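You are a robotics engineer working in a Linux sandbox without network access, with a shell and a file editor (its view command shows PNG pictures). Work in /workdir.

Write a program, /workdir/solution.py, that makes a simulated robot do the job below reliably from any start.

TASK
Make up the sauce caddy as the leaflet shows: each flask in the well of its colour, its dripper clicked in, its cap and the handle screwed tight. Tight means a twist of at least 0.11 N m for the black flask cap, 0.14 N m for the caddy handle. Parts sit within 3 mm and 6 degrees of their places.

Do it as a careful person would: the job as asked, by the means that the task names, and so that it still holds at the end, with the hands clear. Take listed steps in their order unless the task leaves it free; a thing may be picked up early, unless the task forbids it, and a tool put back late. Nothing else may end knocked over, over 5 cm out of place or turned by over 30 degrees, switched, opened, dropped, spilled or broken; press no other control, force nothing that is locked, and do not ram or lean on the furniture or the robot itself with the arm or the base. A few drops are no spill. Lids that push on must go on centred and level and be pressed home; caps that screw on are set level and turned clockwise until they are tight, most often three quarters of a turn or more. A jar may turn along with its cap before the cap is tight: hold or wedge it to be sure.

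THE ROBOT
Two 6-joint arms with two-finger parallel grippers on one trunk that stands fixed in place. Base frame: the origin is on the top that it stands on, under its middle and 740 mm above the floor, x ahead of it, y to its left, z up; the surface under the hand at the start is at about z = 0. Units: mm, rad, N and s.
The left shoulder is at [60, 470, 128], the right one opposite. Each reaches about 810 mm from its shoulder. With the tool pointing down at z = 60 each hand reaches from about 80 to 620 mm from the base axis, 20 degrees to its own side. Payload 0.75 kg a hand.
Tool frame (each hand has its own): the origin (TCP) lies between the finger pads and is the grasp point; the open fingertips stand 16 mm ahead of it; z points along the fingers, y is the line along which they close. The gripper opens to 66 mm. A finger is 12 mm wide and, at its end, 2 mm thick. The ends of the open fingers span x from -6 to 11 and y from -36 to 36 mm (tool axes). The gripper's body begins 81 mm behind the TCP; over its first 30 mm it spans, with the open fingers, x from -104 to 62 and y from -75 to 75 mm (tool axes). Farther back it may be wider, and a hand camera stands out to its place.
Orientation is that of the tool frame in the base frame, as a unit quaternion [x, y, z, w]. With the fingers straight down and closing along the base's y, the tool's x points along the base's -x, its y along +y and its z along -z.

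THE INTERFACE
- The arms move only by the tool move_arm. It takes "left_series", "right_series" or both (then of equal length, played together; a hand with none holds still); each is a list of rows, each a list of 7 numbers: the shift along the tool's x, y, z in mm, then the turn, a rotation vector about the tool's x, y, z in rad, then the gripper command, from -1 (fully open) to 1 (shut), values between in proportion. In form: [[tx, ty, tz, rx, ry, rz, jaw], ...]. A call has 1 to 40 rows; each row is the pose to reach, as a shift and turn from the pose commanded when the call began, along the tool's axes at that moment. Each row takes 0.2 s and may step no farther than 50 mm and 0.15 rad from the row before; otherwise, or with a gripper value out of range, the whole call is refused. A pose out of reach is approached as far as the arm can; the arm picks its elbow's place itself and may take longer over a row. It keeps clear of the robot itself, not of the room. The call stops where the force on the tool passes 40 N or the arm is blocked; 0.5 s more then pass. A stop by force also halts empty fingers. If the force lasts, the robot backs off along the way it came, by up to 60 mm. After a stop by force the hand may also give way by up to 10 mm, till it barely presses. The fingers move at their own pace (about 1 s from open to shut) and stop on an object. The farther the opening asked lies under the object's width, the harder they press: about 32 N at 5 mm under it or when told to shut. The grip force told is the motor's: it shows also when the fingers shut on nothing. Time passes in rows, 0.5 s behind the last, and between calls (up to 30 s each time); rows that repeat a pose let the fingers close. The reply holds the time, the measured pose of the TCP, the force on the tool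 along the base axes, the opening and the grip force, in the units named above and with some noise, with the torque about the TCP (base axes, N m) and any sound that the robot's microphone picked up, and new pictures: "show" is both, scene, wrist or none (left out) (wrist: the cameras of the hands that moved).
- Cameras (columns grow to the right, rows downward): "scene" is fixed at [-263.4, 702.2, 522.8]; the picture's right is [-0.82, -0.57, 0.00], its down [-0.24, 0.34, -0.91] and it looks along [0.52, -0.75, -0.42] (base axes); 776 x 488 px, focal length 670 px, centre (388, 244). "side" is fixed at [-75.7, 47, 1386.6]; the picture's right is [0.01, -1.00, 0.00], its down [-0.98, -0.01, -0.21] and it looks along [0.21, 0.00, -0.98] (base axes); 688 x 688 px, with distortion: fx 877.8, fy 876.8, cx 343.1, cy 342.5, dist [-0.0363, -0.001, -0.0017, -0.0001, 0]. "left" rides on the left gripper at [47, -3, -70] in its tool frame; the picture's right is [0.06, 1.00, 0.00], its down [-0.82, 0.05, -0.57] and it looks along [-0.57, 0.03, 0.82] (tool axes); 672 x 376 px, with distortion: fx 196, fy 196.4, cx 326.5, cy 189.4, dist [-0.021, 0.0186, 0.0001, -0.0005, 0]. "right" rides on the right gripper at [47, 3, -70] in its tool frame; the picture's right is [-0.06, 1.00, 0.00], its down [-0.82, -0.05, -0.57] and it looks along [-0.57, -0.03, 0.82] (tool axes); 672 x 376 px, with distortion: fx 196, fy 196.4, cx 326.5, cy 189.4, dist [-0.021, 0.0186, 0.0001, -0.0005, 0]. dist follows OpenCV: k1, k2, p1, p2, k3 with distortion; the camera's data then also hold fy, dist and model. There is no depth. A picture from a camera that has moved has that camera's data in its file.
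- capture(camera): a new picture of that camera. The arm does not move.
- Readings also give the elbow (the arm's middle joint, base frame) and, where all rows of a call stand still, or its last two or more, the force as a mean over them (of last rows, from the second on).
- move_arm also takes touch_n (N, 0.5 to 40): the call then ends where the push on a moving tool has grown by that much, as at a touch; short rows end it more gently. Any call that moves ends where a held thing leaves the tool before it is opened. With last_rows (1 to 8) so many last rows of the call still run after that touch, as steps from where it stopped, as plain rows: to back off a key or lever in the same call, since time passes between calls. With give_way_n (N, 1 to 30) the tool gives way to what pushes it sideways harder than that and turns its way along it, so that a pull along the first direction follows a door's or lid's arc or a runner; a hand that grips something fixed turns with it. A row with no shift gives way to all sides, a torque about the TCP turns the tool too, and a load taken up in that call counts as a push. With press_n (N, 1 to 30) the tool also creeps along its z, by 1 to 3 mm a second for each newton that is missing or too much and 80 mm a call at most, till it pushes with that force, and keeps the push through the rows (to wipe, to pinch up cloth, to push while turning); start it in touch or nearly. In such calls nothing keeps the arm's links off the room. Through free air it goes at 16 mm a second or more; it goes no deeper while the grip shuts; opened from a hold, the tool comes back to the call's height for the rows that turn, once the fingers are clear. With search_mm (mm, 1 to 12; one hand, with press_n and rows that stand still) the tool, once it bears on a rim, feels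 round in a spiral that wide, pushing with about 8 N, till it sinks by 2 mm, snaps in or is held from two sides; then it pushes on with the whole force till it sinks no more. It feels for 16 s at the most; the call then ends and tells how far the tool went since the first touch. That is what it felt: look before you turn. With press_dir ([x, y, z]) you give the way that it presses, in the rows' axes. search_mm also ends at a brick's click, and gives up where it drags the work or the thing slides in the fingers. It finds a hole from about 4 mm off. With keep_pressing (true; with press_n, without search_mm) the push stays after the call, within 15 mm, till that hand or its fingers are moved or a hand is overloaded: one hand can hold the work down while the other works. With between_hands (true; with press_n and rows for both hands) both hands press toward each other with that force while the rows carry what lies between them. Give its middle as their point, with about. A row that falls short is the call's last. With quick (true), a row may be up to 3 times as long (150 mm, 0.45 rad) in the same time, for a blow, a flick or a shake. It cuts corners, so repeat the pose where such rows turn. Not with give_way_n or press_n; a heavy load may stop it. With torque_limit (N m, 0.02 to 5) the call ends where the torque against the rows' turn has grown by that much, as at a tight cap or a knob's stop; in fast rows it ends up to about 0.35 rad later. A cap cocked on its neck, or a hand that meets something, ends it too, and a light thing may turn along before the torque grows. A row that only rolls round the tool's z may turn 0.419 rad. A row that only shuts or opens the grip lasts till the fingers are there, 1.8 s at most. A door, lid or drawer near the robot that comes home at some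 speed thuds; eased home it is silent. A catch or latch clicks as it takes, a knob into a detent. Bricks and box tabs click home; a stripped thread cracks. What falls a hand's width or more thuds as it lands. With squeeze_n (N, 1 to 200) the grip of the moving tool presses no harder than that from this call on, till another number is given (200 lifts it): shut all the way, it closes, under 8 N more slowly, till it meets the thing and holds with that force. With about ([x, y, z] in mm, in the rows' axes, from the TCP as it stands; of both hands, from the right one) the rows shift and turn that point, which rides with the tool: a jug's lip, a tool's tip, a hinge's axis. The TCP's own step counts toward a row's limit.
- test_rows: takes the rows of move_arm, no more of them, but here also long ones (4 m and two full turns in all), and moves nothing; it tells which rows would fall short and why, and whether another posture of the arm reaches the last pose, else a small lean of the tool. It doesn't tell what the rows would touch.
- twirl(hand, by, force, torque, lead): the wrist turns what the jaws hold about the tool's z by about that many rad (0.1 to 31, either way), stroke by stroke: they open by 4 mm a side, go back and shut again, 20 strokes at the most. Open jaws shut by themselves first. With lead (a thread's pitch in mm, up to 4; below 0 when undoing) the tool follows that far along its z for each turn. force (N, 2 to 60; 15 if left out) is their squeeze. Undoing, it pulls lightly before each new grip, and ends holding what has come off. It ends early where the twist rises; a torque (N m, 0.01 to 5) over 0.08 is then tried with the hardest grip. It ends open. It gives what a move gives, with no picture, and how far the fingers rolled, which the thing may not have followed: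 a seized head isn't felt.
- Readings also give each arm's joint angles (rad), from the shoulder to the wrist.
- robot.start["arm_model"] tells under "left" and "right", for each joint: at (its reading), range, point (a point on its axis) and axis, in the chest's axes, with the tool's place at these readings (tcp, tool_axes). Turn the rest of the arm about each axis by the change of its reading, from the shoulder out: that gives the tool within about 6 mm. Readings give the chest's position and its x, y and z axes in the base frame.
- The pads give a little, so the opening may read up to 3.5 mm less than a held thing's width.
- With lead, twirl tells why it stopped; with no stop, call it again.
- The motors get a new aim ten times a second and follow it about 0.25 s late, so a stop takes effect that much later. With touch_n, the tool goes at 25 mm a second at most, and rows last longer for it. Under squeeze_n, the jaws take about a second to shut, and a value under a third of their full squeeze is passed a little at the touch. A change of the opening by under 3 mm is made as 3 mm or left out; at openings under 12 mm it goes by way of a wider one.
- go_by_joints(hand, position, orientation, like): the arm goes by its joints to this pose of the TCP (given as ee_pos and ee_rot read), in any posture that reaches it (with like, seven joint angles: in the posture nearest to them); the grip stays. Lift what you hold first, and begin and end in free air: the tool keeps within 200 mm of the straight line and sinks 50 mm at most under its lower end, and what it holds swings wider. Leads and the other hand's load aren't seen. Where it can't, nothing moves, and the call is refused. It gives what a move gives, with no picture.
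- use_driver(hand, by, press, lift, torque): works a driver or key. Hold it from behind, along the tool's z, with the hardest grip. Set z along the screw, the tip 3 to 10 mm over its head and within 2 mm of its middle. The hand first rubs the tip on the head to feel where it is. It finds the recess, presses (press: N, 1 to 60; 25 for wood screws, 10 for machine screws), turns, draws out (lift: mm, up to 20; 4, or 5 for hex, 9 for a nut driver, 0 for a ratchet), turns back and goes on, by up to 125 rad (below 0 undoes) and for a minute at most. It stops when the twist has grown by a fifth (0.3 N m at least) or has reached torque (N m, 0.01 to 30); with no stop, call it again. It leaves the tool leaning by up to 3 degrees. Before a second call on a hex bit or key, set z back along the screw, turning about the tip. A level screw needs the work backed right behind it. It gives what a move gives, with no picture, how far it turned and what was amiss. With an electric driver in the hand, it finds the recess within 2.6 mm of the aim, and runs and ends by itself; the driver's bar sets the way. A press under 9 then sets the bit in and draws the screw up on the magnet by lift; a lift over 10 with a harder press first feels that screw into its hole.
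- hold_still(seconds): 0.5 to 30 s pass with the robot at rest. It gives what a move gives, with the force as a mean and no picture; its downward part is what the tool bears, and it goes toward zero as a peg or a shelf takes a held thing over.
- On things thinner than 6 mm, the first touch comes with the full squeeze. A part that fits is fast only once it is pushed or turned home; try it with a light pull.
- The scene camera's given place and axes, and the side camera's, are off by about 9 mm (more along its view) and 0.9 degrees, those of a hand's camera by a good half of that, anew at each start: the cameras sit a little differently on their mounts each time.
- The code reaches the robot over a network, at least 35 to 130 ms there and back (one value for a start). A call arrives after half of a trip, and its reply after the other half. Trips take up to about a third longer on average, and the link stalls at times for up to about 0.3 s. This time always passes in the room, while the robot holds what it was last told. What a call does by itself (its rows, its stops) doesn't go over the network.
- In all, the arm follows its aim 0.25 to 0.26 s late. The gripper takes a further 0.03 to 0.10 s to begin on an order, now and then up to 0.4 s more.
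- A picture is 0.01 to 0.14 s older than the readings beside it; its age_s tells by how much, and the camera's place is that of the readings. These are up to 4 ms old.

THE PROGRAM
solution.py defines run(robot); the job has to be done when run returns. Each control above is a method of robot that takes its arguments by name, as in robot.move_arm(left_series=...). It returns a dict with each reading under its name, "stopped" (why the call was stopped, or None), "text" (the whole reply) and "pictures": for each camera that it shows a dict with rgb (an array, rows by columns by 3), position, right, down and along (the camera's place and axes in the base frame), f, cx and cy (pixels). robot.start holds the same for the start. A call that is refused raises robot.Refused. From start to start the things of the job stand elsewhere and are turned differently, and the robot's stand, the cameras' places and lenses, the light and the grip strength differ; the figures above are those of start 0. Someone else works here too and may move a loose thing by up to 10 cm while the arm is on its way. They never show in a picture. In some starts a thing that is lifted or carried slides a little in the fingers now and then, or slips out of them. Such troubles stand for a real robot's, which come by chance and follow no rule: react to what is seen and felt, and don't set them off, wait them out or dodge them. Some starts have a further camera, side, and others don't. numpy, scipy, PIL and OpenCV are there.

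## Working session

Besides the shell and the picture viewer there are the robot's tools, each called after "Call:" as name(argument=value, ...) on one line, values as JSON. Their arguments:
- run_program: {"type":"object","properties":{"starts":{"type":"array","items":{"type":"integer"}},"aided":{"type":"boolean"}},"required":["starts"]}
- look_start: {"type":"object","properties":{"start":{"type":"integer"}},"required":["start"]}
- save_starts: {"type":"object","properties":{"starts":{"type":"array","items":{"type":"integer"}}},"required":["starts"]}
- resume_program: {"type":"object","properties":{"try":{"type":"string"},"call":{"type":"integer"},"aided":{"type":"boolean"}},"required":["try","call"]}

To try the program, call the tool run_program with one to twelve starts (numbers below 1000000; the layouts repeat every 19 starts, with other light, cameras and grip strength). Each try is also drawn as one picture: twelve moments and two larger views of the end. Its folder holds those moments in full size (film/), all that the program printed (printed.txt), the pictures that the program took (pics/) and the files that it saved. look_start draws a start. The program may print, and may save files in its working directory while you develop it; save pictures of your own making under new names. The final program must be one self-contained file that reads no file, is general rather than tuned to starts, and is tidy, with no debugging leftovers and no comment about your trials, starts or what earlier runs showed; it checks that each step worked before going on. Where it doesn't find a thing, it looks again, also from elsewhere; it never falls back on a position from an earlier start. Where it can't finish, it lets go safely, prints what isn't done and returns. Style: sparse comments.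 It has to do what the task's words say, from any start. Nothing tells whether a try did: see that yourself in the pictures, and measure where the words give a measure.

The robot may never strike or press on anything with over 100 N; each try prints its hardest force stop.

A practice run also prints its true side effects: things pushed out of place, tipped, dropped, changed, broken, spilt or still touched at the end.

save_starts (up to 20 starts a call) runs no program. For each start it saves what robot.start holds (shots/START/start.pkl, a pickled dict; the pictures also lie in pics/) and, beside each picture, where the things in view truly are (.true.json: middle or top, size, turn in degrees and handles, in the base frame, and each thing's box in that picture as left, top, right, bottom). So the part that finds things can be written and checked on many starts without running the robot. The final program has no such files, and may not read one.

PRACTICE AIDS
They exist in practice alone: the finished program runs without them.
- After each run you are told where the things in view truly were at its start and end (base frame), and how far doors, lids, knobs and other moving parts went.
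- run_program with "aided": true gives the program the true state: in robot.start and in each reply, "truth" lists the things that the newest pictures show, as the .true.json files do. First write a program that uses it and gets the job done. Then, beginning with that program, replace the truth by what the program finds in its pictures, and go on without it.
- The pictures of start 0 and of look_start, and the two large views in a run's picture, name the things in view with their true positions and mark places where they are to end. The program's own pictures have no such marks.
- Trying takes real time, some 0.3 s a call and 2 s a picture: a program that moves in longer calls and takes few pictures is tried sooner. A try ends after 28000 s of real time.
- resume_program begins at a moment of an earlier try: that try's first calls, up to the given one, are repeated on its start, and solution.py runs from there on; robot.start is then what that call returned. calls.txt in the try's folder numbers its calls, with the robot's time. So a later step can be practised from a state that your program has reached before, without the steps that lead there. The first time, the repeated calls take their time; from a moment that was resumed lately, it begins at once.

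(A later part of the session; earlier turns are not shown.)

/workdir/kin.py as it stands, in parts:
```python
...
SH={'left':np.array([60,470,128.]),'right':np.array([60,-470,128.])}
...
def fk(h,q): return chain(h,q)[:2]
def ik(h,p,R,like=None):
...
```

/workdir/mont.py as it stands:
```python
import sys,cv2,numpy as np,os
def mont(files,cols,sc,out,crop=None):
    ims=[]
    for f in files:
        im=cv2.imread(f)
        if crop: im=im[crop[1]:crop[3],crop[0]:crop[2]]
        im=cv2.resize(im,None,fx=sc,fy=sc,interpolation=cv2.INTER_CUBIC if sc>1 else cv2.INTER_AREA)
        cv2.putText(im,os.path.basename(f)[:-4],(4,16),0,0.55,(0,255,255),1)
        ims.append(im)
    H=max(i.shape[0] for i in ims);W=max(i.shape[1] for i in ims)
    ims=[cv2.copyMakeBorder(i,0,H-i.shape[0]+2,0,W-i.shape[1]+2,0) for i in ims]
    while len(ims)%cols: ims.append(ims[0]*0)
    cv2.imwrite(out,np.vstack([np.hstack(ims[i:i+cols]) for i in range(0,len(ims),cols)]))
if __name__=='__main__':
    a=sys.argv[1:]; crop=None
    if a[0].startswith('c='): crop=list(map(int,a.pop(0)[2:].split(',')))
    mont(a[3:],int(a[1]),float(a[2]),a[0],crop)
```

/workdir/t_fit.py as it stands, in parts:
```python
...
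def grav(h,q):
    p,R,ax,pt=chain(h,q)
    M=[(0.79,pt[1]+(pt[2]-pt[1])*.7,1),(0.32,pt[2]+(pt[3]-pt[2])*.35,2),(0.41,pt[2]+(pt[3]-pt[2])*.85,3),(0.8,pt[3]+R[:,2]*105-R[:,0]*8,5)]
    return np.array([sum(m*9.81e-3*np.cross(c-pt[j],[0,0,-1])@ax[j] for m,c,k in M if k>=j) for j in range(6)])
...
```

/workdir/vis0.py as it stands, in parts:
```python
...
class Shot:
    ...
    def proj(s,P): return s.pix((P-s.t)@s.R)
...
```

View /workdir/start0/pics/000_scene.png

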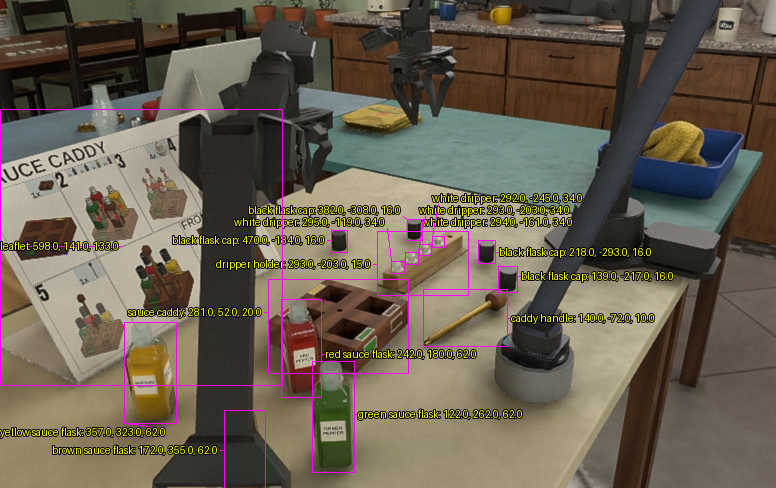

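View /workdir/start0/pics/000_side.png

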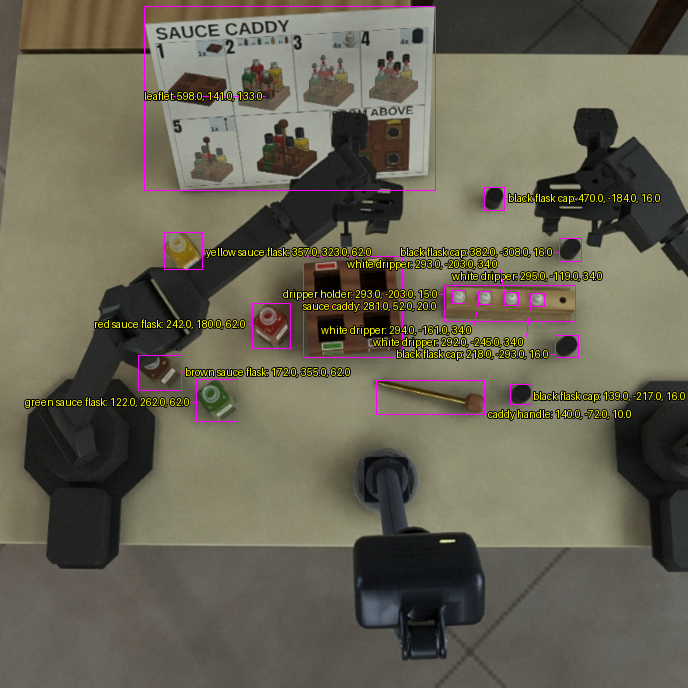

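```bash
cd /workdir && ls runs/004_start0/pics | head -80; python -c "
import pickle
log=pickle.load(open('runs/004_start0/log.pkl','rb'))
for t in log[0][2]['truth']: print(t)
print(log[3][2]['text'])
print(log[0][2].keys())
"; cat shots/0/pics/000_side.true.json | head -60
```

```text
000_left.json
000_left.png
000_right.json
000_right.png
000_scene.json
000_scene.png
000_side.json
000_side.png
003_left.json
003_left.png
004_left.json
004_left.png
005_left.json
005_left.png
007_left.json
007_left.png
008_left.json
008_left.png
009_left.json
009_left.png
011_left.json
011_left.png
013_left.json
013_left.png
014_left.json
014_left.png
016_left.json
016_left.png
017_left.json
017_left.png
018_left.json
018_left.png
019_right.json
019_right.png
021_right.json
021_right.png
022_right.json
022_right.png
023_right.json
023_right.png
025_right.json
025_right.png
026_right.json
026_right.png
027_right.json
027_right.png
029_right.json
029_right.png
030_right.json
030_right.png
031_right.json
031_right.png
033_side.json
033_side.png
034_scene.json
034_scene.png
{'name': 'sauce caddy', 'centre': [281.0, 52.0, 20.0], 'size': [148.0, 148.0, 40.0], 'yaw': -85.0, 'tilt': 0, 'foot_top_z': [0.0, 40.0]}
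{'name': 'red sauce flask', 'centre': [242.0, 180.0, 62.0], 'size': [42.0, 42.0, 124.0], 'yaw': 144.0, 'tilt': 0, 'foot_top_z': [0.0, 124.0]}
{'name': 'yellow sauce flask', 'centre': [357.0, 323.0, 62.0], 'size': [42.0, 42.0, 124.0], 'yaw': -52.0, 'tilt': 0, 'foot_top_z': [0.0, 124.0]}
{'name': 'green sauce flask', 'centre': [122.0, 262.0, 62.0], 'size': [42.0, 42.0, 124.0], 'yaw': -52.0, 'tilt': 0, 'foot_top_z': [0.0, 124.0]}
{'name': 'brown sauce flask', 'centre': [172.0, 355.0, 62.0], 'size': [42.0, 42.0, 124.0], 'yaw': -129.0, 'tilt': 0, 'foot_top_z': [0.0, 124.0]}
{'name': 'white dripper', 'centre': [295.0, -119.0, 34.0], 'size': [21.0, 21.0, 23.0], 'yaw': -92.0, 'tilt': 0, 'foot_top_z': [22.0, 45.0]}
{'name': 'black flask cap', 'centre': [139.0, -217.0, 16.0], 'size': [29.0, 29.0, 32.0], 'yaw': 78.0, 'tilt': 0, 'foot_top_z': [0.0, 33.0]}
{'name': 'white dripper', 'centre': [294.0, -161.0, 34.0], 'size': [21.0, 21.0, 23.0], 'yaw': -92.0, 'tilt': 0, 'foot_top_z': [22.0, 45.0]}
{'name': 'black flask cap', 'centre': [470.0, -184.0, 16.0], 'size': [29.0, 29.0, 32.0], 'yaw': 75.0, 'tilt': 0, 'foot_top_z': [0.0, 33.0]}
{'name': 'white dripper', 'centre': [293.0, -203.0, 34.0], 'size': [21.0, 21.0, 23.0], 'yaw': -92.0, 'tilt': 0, 'foot_top_z': [22.0, 45.0]}
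{'name': 'black flask cap', 'centre': [382.0, -308.0, 16.0], 'size': [29.0, 29.0, 32.0], 'yaw': 177.0, 'tilt': 0, 'foot_top_z': [0.0, 33.0]}
{'name': 'white dripper', 'centre': [292.0, -245.0, 34.0], 'size': [21.0, 21.0, 23.0], 'yaw': -92.0, 'tilt': 0, 'foot_top_z': [22.0, 45.0]}
{'name': 'black flask cap', 'centre': [218.0, -293.0, 16.0], 'size': [29.0, 29.0, 32.0], 'yaw': -160.0, 'tilt': 0, 'foot_top_z': [0.0, 33.0]}
{'name': 'caddy handle', 'centre': [140.0, -72.0, 10.0], 'size': [30.0, 30.0, 173.0], 'yaw': 1.0, 'tilt': 86, 'foot_top_z': [-14.0, 34.0]}
{'name': 'dripper holder', 'centre': [293.0, -203.0, 15.0], 'size': [208.0, 56.0, 30.0], 'yaw': -92.0, 'tilt': 0, 'foot_top_z': [0.0, 30.0]}
{'name': 'leaflet', 'centre': [598.0, 141.0, 133.0], 'size': [420.0, 193.0, 265.0], 'yaw': -86.0, 'tilt': 0, 'foot_top_z': [0.0, 265.0]}
taken
dict_keys(['stopped', 'text', 't', 'left_ee_pos', 'left_ee_rot', 'left_force', 'left_torque', 'left_width', 'left_grasp_force', 'left_joint angles', 'left_elbow', 'right_ee_pos', 'right_ee_rot', 'right_force', 'right_torque', 'right_width', 'right_grasp_force', 'right_joint angles', 'right_elbow', 'chest position', 'chest axes', 'truth', 'pictures', 'arm_model'])
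{"time_s": 0.0, "things": [{"name": "sauce caddy", "centre": [281.0, 52.0, 20.0], "size": [148.0, 148.0, 40.0], "yaw": -85.0, "tilt": 0, "foot_top_z": [0.0, 40.0], "box": [303, 256, 402, 357]}, {"name": "red sauce flask", "centre": [242.0, 180.0, 62.0], "size": [42.0, 42.0, 124.0], "yaw": 144.0, "tilt": 0, "foot_top_z": [0.0, 124.0], "box": [252, 303, 290, 348]}, {"name": "yellow sauce flask", "centre": [357.0, 323.0, 62.0], "size": [42.0, 42.0, 124.0], "yaw": -52.0, "tilt": 0, "foot_top_z": [0.0, 124.0], "box": [164, 232, 202, 269]}, {"name": "green sauce flask", "centre": [122.0, 262.0, 62.0], "size": [42.0, 42.0, 124.0], "yaw": -52.0, "tilt": 0, "foot_top_z": [0.0, 124.0], "box": [196, 379, 237, 421]}, {"name": "brown sauce flask", "centre": [172.0, 355.0, 62.0], "size": [42.0, 42.0, 124.0], "yaw": -129.0, "tilt": 0, "foot_top_z": [0.0, 124.0], "box": [138, 355, 181, 390]}, {"name": "white dripper", "centre": [295.0, -119.0, 34.0], "size": [21.0, 21.0, 23.0], "yaw": -92.0, "tilt": 0, "foot_top_z": [22.0, 45.0], "box": [452, 290, 465, 303]}, {"name": "black flask cap", "centre": [139.0, -217.0, 16.0], "size": [29.0, 29.0, 32.0], "yaw": 78.0, "tilt": 0, "foot_top_z": [0.0, 33.0], "box": [510, 384, 531, 404]}, {"name": "white dripper", "centre": [294.0, -161.0, 34.0], "size": [21.0, 21.0, 23.0], "yaw": -92.0, "tilt": 0, "foot_top_z": [22.0, 45.0], "box": [478, 291, 491, 304]}, {"name": "black flask cap", "centre": [470.0, -184.0, 16.0], "size": [29.0, 29.0, 32.0], "yaw": 75.0, "tilt": 0, "foot_top_z": [0.0, 33.0], "box": [484, 187, 504, 210]}, {"name": "white dripper", "centre": [293.0, -203.0, 34.0], "size": [21.0, 21.0, 23.0], "yaw": -92.0, "tilt": 0, "foot_top_z": [22.0, 45.0], "box": [504, 292, 518, 305]}, {"name": "black flask cap", "centre": [382.0, -308.0, 16.0],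 "size": [29.0, 29.0, 32.0], "yaw": 177.0, "tilt": 0, "foot_top_z": [0.0, 33.0], "box": [559, 238, 581, 261]}, {"name": "white dripper", "centre": [292.0, -245.0, 34.0], "size": [21.0, 21.0, 23.0], "yaw": -92.0, "tilt": 0, "foot_top_z": [22.0, 45.0], "box": [530, 293, 544, 306]}, {"name": "black flask cap", "centre": [218.0, -293.0, 16.0], "size": [29.0, 29.0, 32.0], "yaw": -160.0, "tilt": 0, "foot_top_z": [0.0, 33.0], "box": [555, 335, 578, 357]}, {"name": "caddy handle", "centre": [140.0, -72.0, 10.0], "size": [30.0, 30.0, 173.0], "yaw": 1.0, "tilt": 86, "foot_top_z": [-14.0, 34.0], "box": [376, 380, 484, 414]}, {"name": "dripper holder", "centre": [293.0, -203.0, 15.0], "size": [208.0, 56.0, 30.0], "yaw": -92.0, "tilt": 0, "foot_top_z": [0.0, 30.0], "box": [444, 285, 575, 321]}, {"name": "leaflet", "centre": [598.0, 141.0, 133.0], "size": [420.0, 193.0, 265.0], "yaw": -86.0, "tilt": 0, "foot_top_z": [0.0, 265.0], "box": [144, 6, 435, 190]}]}
```

```bash
cd /workdir && P=runs/004_start0/pics && python mont.py v/a.png 2 1.3 $P/005_left.png $P/009_left.png $P/014_left.png $P/018_left.png $P/021_right.png $P/023_right.png $P/027_right.png $P/031_right.png
```

```text
(no output)
```

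View /workdir/v/a.png

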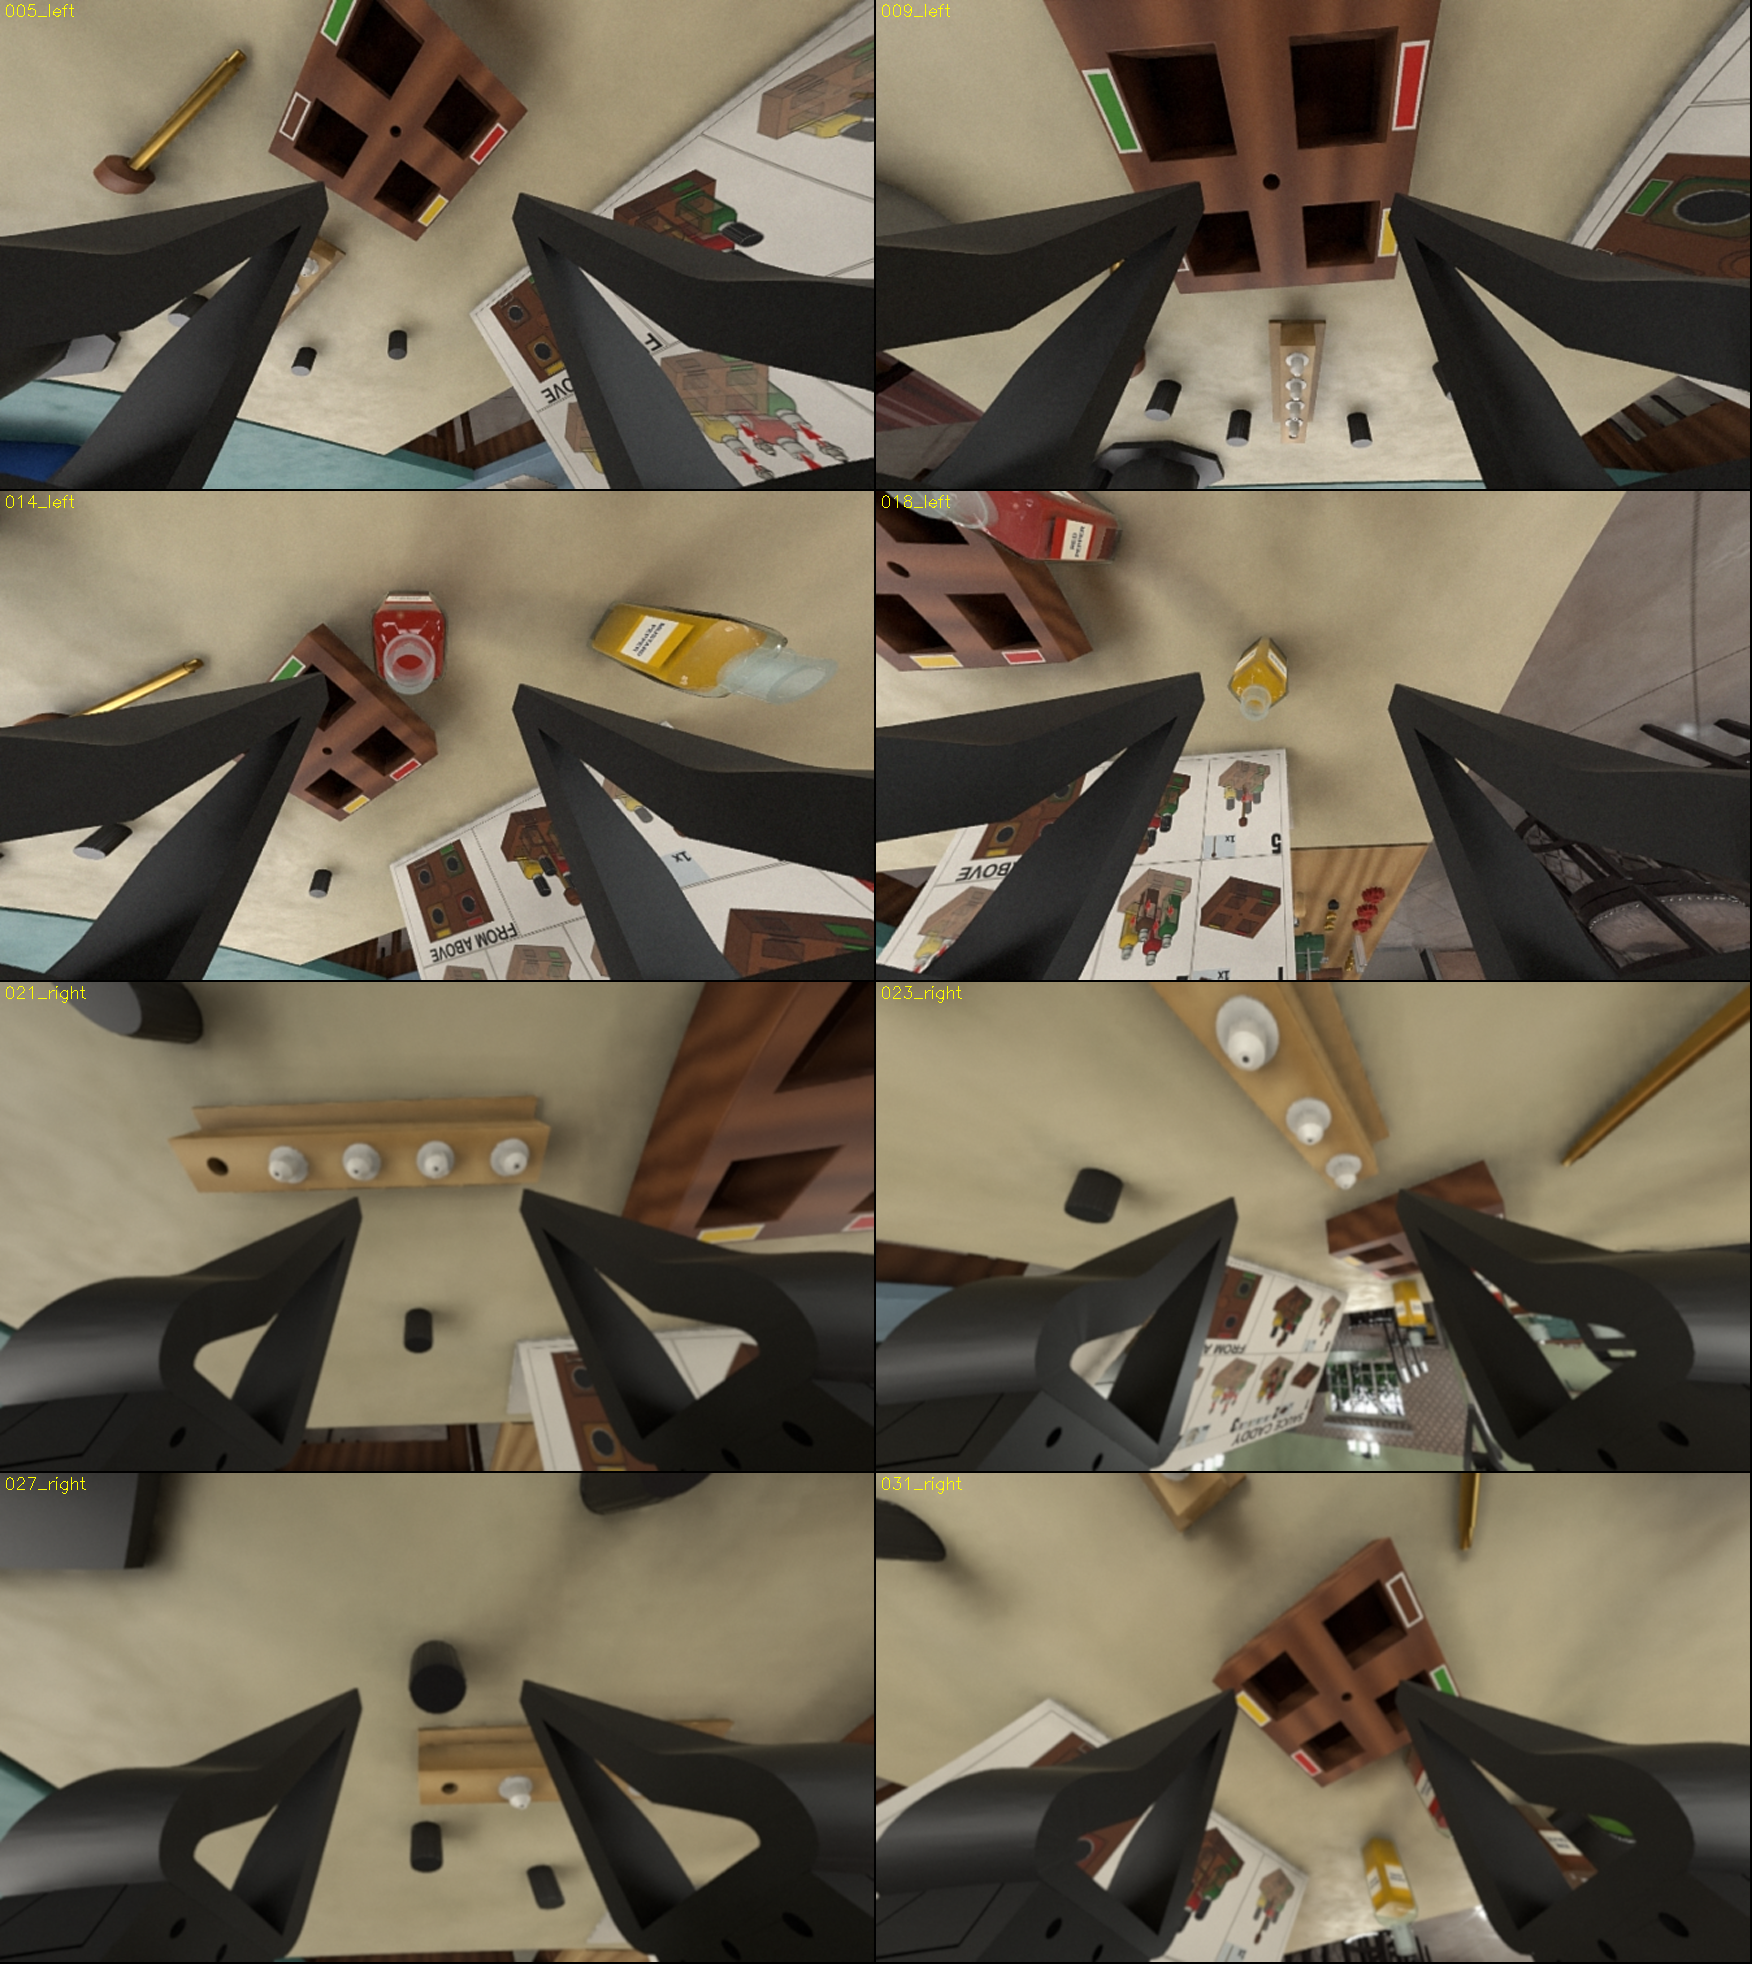

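```bash
cd /workdir && cat > t_play.py <<'EOF'
import pickle
from kin import *
from t_fit import grav
np.set_printoptions(precision=2,suppress=True,linewidth=220)
for run in ['005_start14','005_start11','005_start33']:
    log=pickle.load(open(f'runs/{run}/log.pkl','rb'))
    if run.endswith('14'): print(log[5][2]['text'])
    for h in ['left','right']:
        E=[];G=[];S=[];prev=None
        for l in log[1:]:
            if l[0]!='move_arm' or h+'_series' not in l[1]: continue
            qc=ik(h,*l[3][h]);q=ik(h,np.array(l[2][h+'_ee_pos']),Ro.from_quat(l[2][h+'_ee_rot']).as_matrix())
            if prev is not None and l[2].get('pictures'):
                E.append(q-qc);G.append(grav(h,q));S.append(np.where(abs(q-prev)>.03,np.sign(q-prev),np.nan))
            prev=q
        E,G,S=map(np.array,(E,G,S))
        out=[]
        for j in range(6):
            k=np.isfinite(S[:,j]);A=np.c_[G[k,j],-S[k,j],-S[k,j]*abs(G[k,j])]
            w=np.linalg.solve(A.T@A+np.diag([.01,.01,.1]),A.T@E[k,j]*1e3);out.append('%s %.1f'%(w,(E[k,j]*1e3-A@w).std()))
        print(run[4:],h,' | '.join(out))
print(G.mean(0),G.std(0))
EOF
python t_play.py
```

```text
t: 12.8
left_ee_pos: [280.8, 378.9, 256.1]
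left_ee_rot: [0.001, 1.0, 0.004, -0.01]
left_force: [4.4, -2.4, 3.3]
left_mean force: [3.63, -2.72, 2.89]
left_torque: [0.08, 0.05, 0.08]
left_width: 66.0
left_grasp_force: 0.0
left_joint angles: [0.391, -0.379, 0.0, 1.859, 0.002, 1.682, 0.387]
left_elbow: [8.1, 490.9, 428.9]
right_ee_pos: [136.5, -241.1, 234.6]
right_ee_rot: [-0.498, 0.867, -0.004, -0.006]
right_force: [1.4, 4.3, 2.4]
right_mean force: [2.54, 4.04, 2.92]
right_torque: [-0.06, 0.07, 0.09]
right_width: 66.0
right_grasp_force: 0.0
right_joint angles: [1.246, -0.379, 0.0, 1.932, 0.002, 1.604, 0.202]
right_elbow: [41.9, -522.9, 428.9]
right joints allow a turn about the tool's z of: [2.793, -3.142]
chest position: [0.0, -0.1, 128.0]
chest axes: [[1.0, 0.0, 0.0], [0.0, 1.0, 0.0], [0.0, 0.0, 1.0]]
start14 left [0.   4.26 0.  ] 3.6 | [ 2.68 -0.05  1.98] 3.2 | [ 3.49 -7.34  4.19] 5.4 | [3.6  2.25 0.67] 2.2 | [-20.09   2.52   3.37] 5.0 | [ 9.54  5.76 -1.17] 4.7
start14 right [0.   3.83 0.  ] 3.5 | [2.68 3.58 1.21] 4.7 | [  2.65 -19.62   7.97] 5.5 | [5.46 1.53 1.79] 1.6 | [-4.22  0.98  4.52] 4.1 | [-2.48  5.79  0.29] 3.9
start11 left [0.   5.47 0.  ] 4.0 | [3.17 3.7  1.72] 3.7 | [  2.25  59.14 -13.1 ] 5.8 | [20.75  0.09  2.91] 1.9 | [10.7   2.72 -3.71] 4.1 | [18.51  5.95 -0.93] 5.0
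start11 right [0.   5.09 0.  ] 4.1 | [2.79 4.51 1.13] 5.3 | [ 2.46 20.04 -2.94] 9.4 | [19.8   1.21  0.96] 1.5 | [ 15.58   0.5  -16.56] 6.0 | [ 2.74  5.02 -0.89] 4.3
start33 left [0.   4.88 0.  ] 4.7 | [2.62 1.03 1.73] 3.6 | [ 2.74 -8.34  4.13] 7.1 | [10.59  2.43  3.38] 1.9 | [-5.42  0.92 -0.33] 4.8 | [8.47 6.72 0.02] 5.1
start33 right [0.   2.91 0.  ] 4.1 | [2.69 6.36 0.66] 4.6 | [  2.67 -14.25   6.04] 6.8 | [8.68 1.44 0.61] 1.4 | [3.4  0.19 4.32] 5.3 | [-0.05  6.55 -0.17] 4.1
[ 0.    5.45  3.7  -0.01  0.03 -0.  ] [0.   1.26 0.08 0.06 0.05 0.  ]
```

```bash
mkdir -p /workdir/src && cd /workdir/src && cat > p0_base.py <<'EOF'
"""Makes up the sauce caddy: flasks, drippers, caps and handle, in the leaflet's order.

The hand cameras track edge models of the parts. One Kalman filter holds the places of the
parts together with the errors of both arms, so every look also calibrates the arm.
"""
import cv2
import numpy as np
from numpy.linalg import inv, norm
from scipy import ndimage
from scipy.spatial.transform import Rotation

X, Y, Z = np.eye(3)


class Trouble(Exception):
    """A step did not work; it may be tried again."""


# ---------------------------------------------------------------- geometry

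def rot(vector):
    return Rotation.from_rotvec(vector).as_matrix()


def rotvec(R):
    return Rotation.from_matrix(R).as_rotvec()


def spin(axis, angle):
    angle = np.asarray(angle, float)
    i, j = (axis + 1) % 3, (axis + 2) % 3
    R = np.zeros(angle.shape + (3, 3))
    R[..., axis, axis] = 1
    R[..., i, i] = R[..., j, j] = np.cos(angle)
    R[..., j, i], R[..., i, j] = np.sin(angle), -np.sin(angle)
    return R


def pose(p=(0, 0, 0), R=np.eye(3)):
    p = np.asarray(p, float)
    T = np.zeros(np.broadcast_shapes(p.shape[:-1], R.shape[:-2]) + (4, 4))
    T[..., :3, :3], T[..., :3, 3], T[..., 3, 3] = R, p, 1
    return T


def apply(T, points):
    points = np.asarray(points, float)
    if points.ndim == 1:
        return T[..., :3, :3] @ points + T[..., :3, 3]
    return points @ T[..., :3, :3].swapaxes(-1, -2) + T[..., None, :3, 3]


def nudge(step):
    return pose(step[:3], rot(step[3:]))


def twists(T):
    """Turns a small shift and turn in the frame T into a twist about the base origin."""
    R = T[:3, :3]
    return np.block([[R, np.cross(T[:3, 3], R.T).T], [0 * R, R]])


def unit(v):
    return v / (norm(v, axis=-1, keepdims=True) + 1e-12)


def wrap(angle, period=2 * np.pi):
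    return (angle + period / 2) % period - period / 2


def heading(T):
    return np.arctan2(T[1, 0], T[0, 0])


def lean(T):
    return np.arccos(np.clip(T[..., 2, 2], -1, 1))


def downward(yaw, tilt=0.):
    """Tool pointing down with its camera looking toward yaw; tilt swings the fingers that way."""
    return spin(2, yaw) @ spin(1, np.pi - np.asarray(tilt))


def distance(solids, points):
    """Signed distance to upright rounded blocks, each (x, y, bottom, top, half x, half y, radius)."""
    best = np.full(points.shape[:-1], np.inf)
    for x, y, bottom, top, hx, hy, radius in solids:
        a, b = abs(points[..., 0] - x) - hx + radius, abs(points[..., 1] - y) - hy + radius
        side = np.hypot(np.maximum(a, 0), np.maximum(b, 0)) + np.minimum(np.maximum(a, b), 0) - radius
        end = np.maximum(bottom - points[..., 2], points[..., 2] - top)
        best = np.minimum(best, np.hypot(np.maximum(side, 0), np.maximum(end, 0))
                          + np.minimum(np.maximum(side, end), 0))
    return best


# ---------------------------------------------------------------- arm kinematics, from the shoulder

UPPER, BEND, FORE, HAND = 305.85, 0.19595, 300., 199.8
LOW = np.array([-2.6, -1.7, 0.42, -2.9, 0.2, -3.0])
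HIGH = np.array([2.6, 1.15, 2.95, 2.9, 2.15, 3.0])


def forward(q, stretch=(0, 0)):
    """Tool pose, joint axes and a point on each axis."""
    waist = spin(2, q[..., 0])
    elbow = (waist @ spin(1, q[..., 1] + BEND))[..., 2] * (UPPER + stretch[0])
    fore = waist @ spin(1, q[..., 1] + q[..., 2])
    wrist = elbow + fore[..., 2] * (FORE + stretch[1])
    rolled = fore @ spin(2, q[..., 3])
    R = rolled @ spin(1, q[..., 4]) @ spin(2, q[..., 5])
    axes = [waist[..., 2], waist[..., 1], waist[..., 1], fore[..., 2], rolled[..., 1], R[..., 2]]
    points = [0 * elbow, 0 * elbow, elbow, wrist, wrist, wrist]
    return pose(wrist + R[..., 2] * HAND, R), np.stack(axes, -2), np.stack(points, -2)


def inverse(T, stretch=(0, 0)):
    upper, fore = UPPER + stretch[0], FORE + stretch[1]
    x, y, z = np.moveaxis(T[..., :3, 3] - T[..., :3, 2] * HAND, -1, 0)
    out = np.hypot(x, y)
    fold = np.arccos(np.clip((out ** 2 + z ** 2 - upper ** 2 - fore ** 2) / (2 * upper * fore), -1, 1))
    waist = np.arctan2(y, x)
    shoulder = np.arctan2(out, z) - np.arctan2(fore * np.sin(fold), upper + fore * np.cos(fold)) - BEND
    M = (spin(2, waist) @ spin(1, shoulder + fold + BEND)).swapaxes(-1, -2) @ T[..., :3, :3]
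    return np.stack([waist, shoulder, fold + BEND, np.arctan2(M[..., 1, 2], M[..., 0, 2]), lean(M),
                     np.arctan2(M[..., 2, 1], -M[..., 2, 0])], -1)


def gravity(q, load=0.):
    """Torque of the arm's weight at each joint, N m."""
    T, axes, points = forward(q)
    elbow, wrist = points[..., 2, :], points[..., 3, :]
    masses = [(0.79, 0.7 * elbow, 1), (0.73, 0.37 * elbow + 0.63 * wrist, 2),
              (0.8, apply(T, (-8, 0, -95)), 5), (load, T[..., :3, 3], 5)]
    return sum(9.81e-3 * mass * (np.cross(Z, at[..., None, :] - points) * axes).sum(-1) * (np.arange(6) <= last)
               for mass, at, last in masses)


EOF
cd .. && python - <<'EOF'
exec(open('src/p0_base.py').read())
import kin
from t_fit import grav
q=np.array([.3,.2,1.2,.2,1.5,-.7]);T=forward(q)[0];p,R=kin.fk('left',q)
print(T[:3,3]+kin.SH['left']-p,abs(T[:3,:3]-R).max(),inverse(T)-q,gravity(q),grav('left',q))
print(downward(0),downward(0,.3)[:,2])
EOF
python - <<'EOF'
import pickle,sys
sys.path.insert(0,'/workdir')
from t_geo2 import *
C=[]
for run,h,sh,T in S:
    for t in T:
        if 'sauce flask' in t['name']:
            c=np.array([*t['centre'][:2],70]);u=sh.proj(np.array([c+[0,0,54],c-[0,0,70]]));d=np.linalg.norm(c-sh.t)
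            if (u[:,0]>30).all() and (u[:,0]<640).all() and (u[:,1]>20).all() and (u[:,1]<175).all() and (c-sh.t)@sh.R[:,2]>30: C.append((d,sh,c,u.mean(0),run))
C.sort(key=lambda c:c[0]);ims=[]
for d,sh,c,u,run in C[:36:2]:
    im=cv2.getRectSubPix(sh.rgb,(110,110),tuple(map(float,u)))[:,:,::-1];ims.append(cv2.resize(im,None,fx=2.7,fy=2.7,interpolation=cv2.INTER_CUBIC))
print(len(C),[int(c[0]) for c in C[:36:2]])
cv2.imwrite('/workdir/v/a.png',np.vstack([np.hstack(ims[i:i+6]) for i in range(0,18,6)]))
EOF
```

```text
[-0. -0. -0.] 1.1102230246251565e-16 [ 0. -0.  0. -0. -0.  0.] [ 0.    6.3   3.89 -0.2   0.24 -0.  ] [ 0.    6.31  3.9  -0.2   0.24 -0.  ]
[[-1.  0.  0.]
 [ 0.  1.  0.]
 [-0.  0. -1.]] [ 0.3   0.   -0.96]
174 [166, 183, 190, 192, 194, 195, 200, 201, 206, 208, 209, 213, 215, 218, 220, 221, 224, 225]
```

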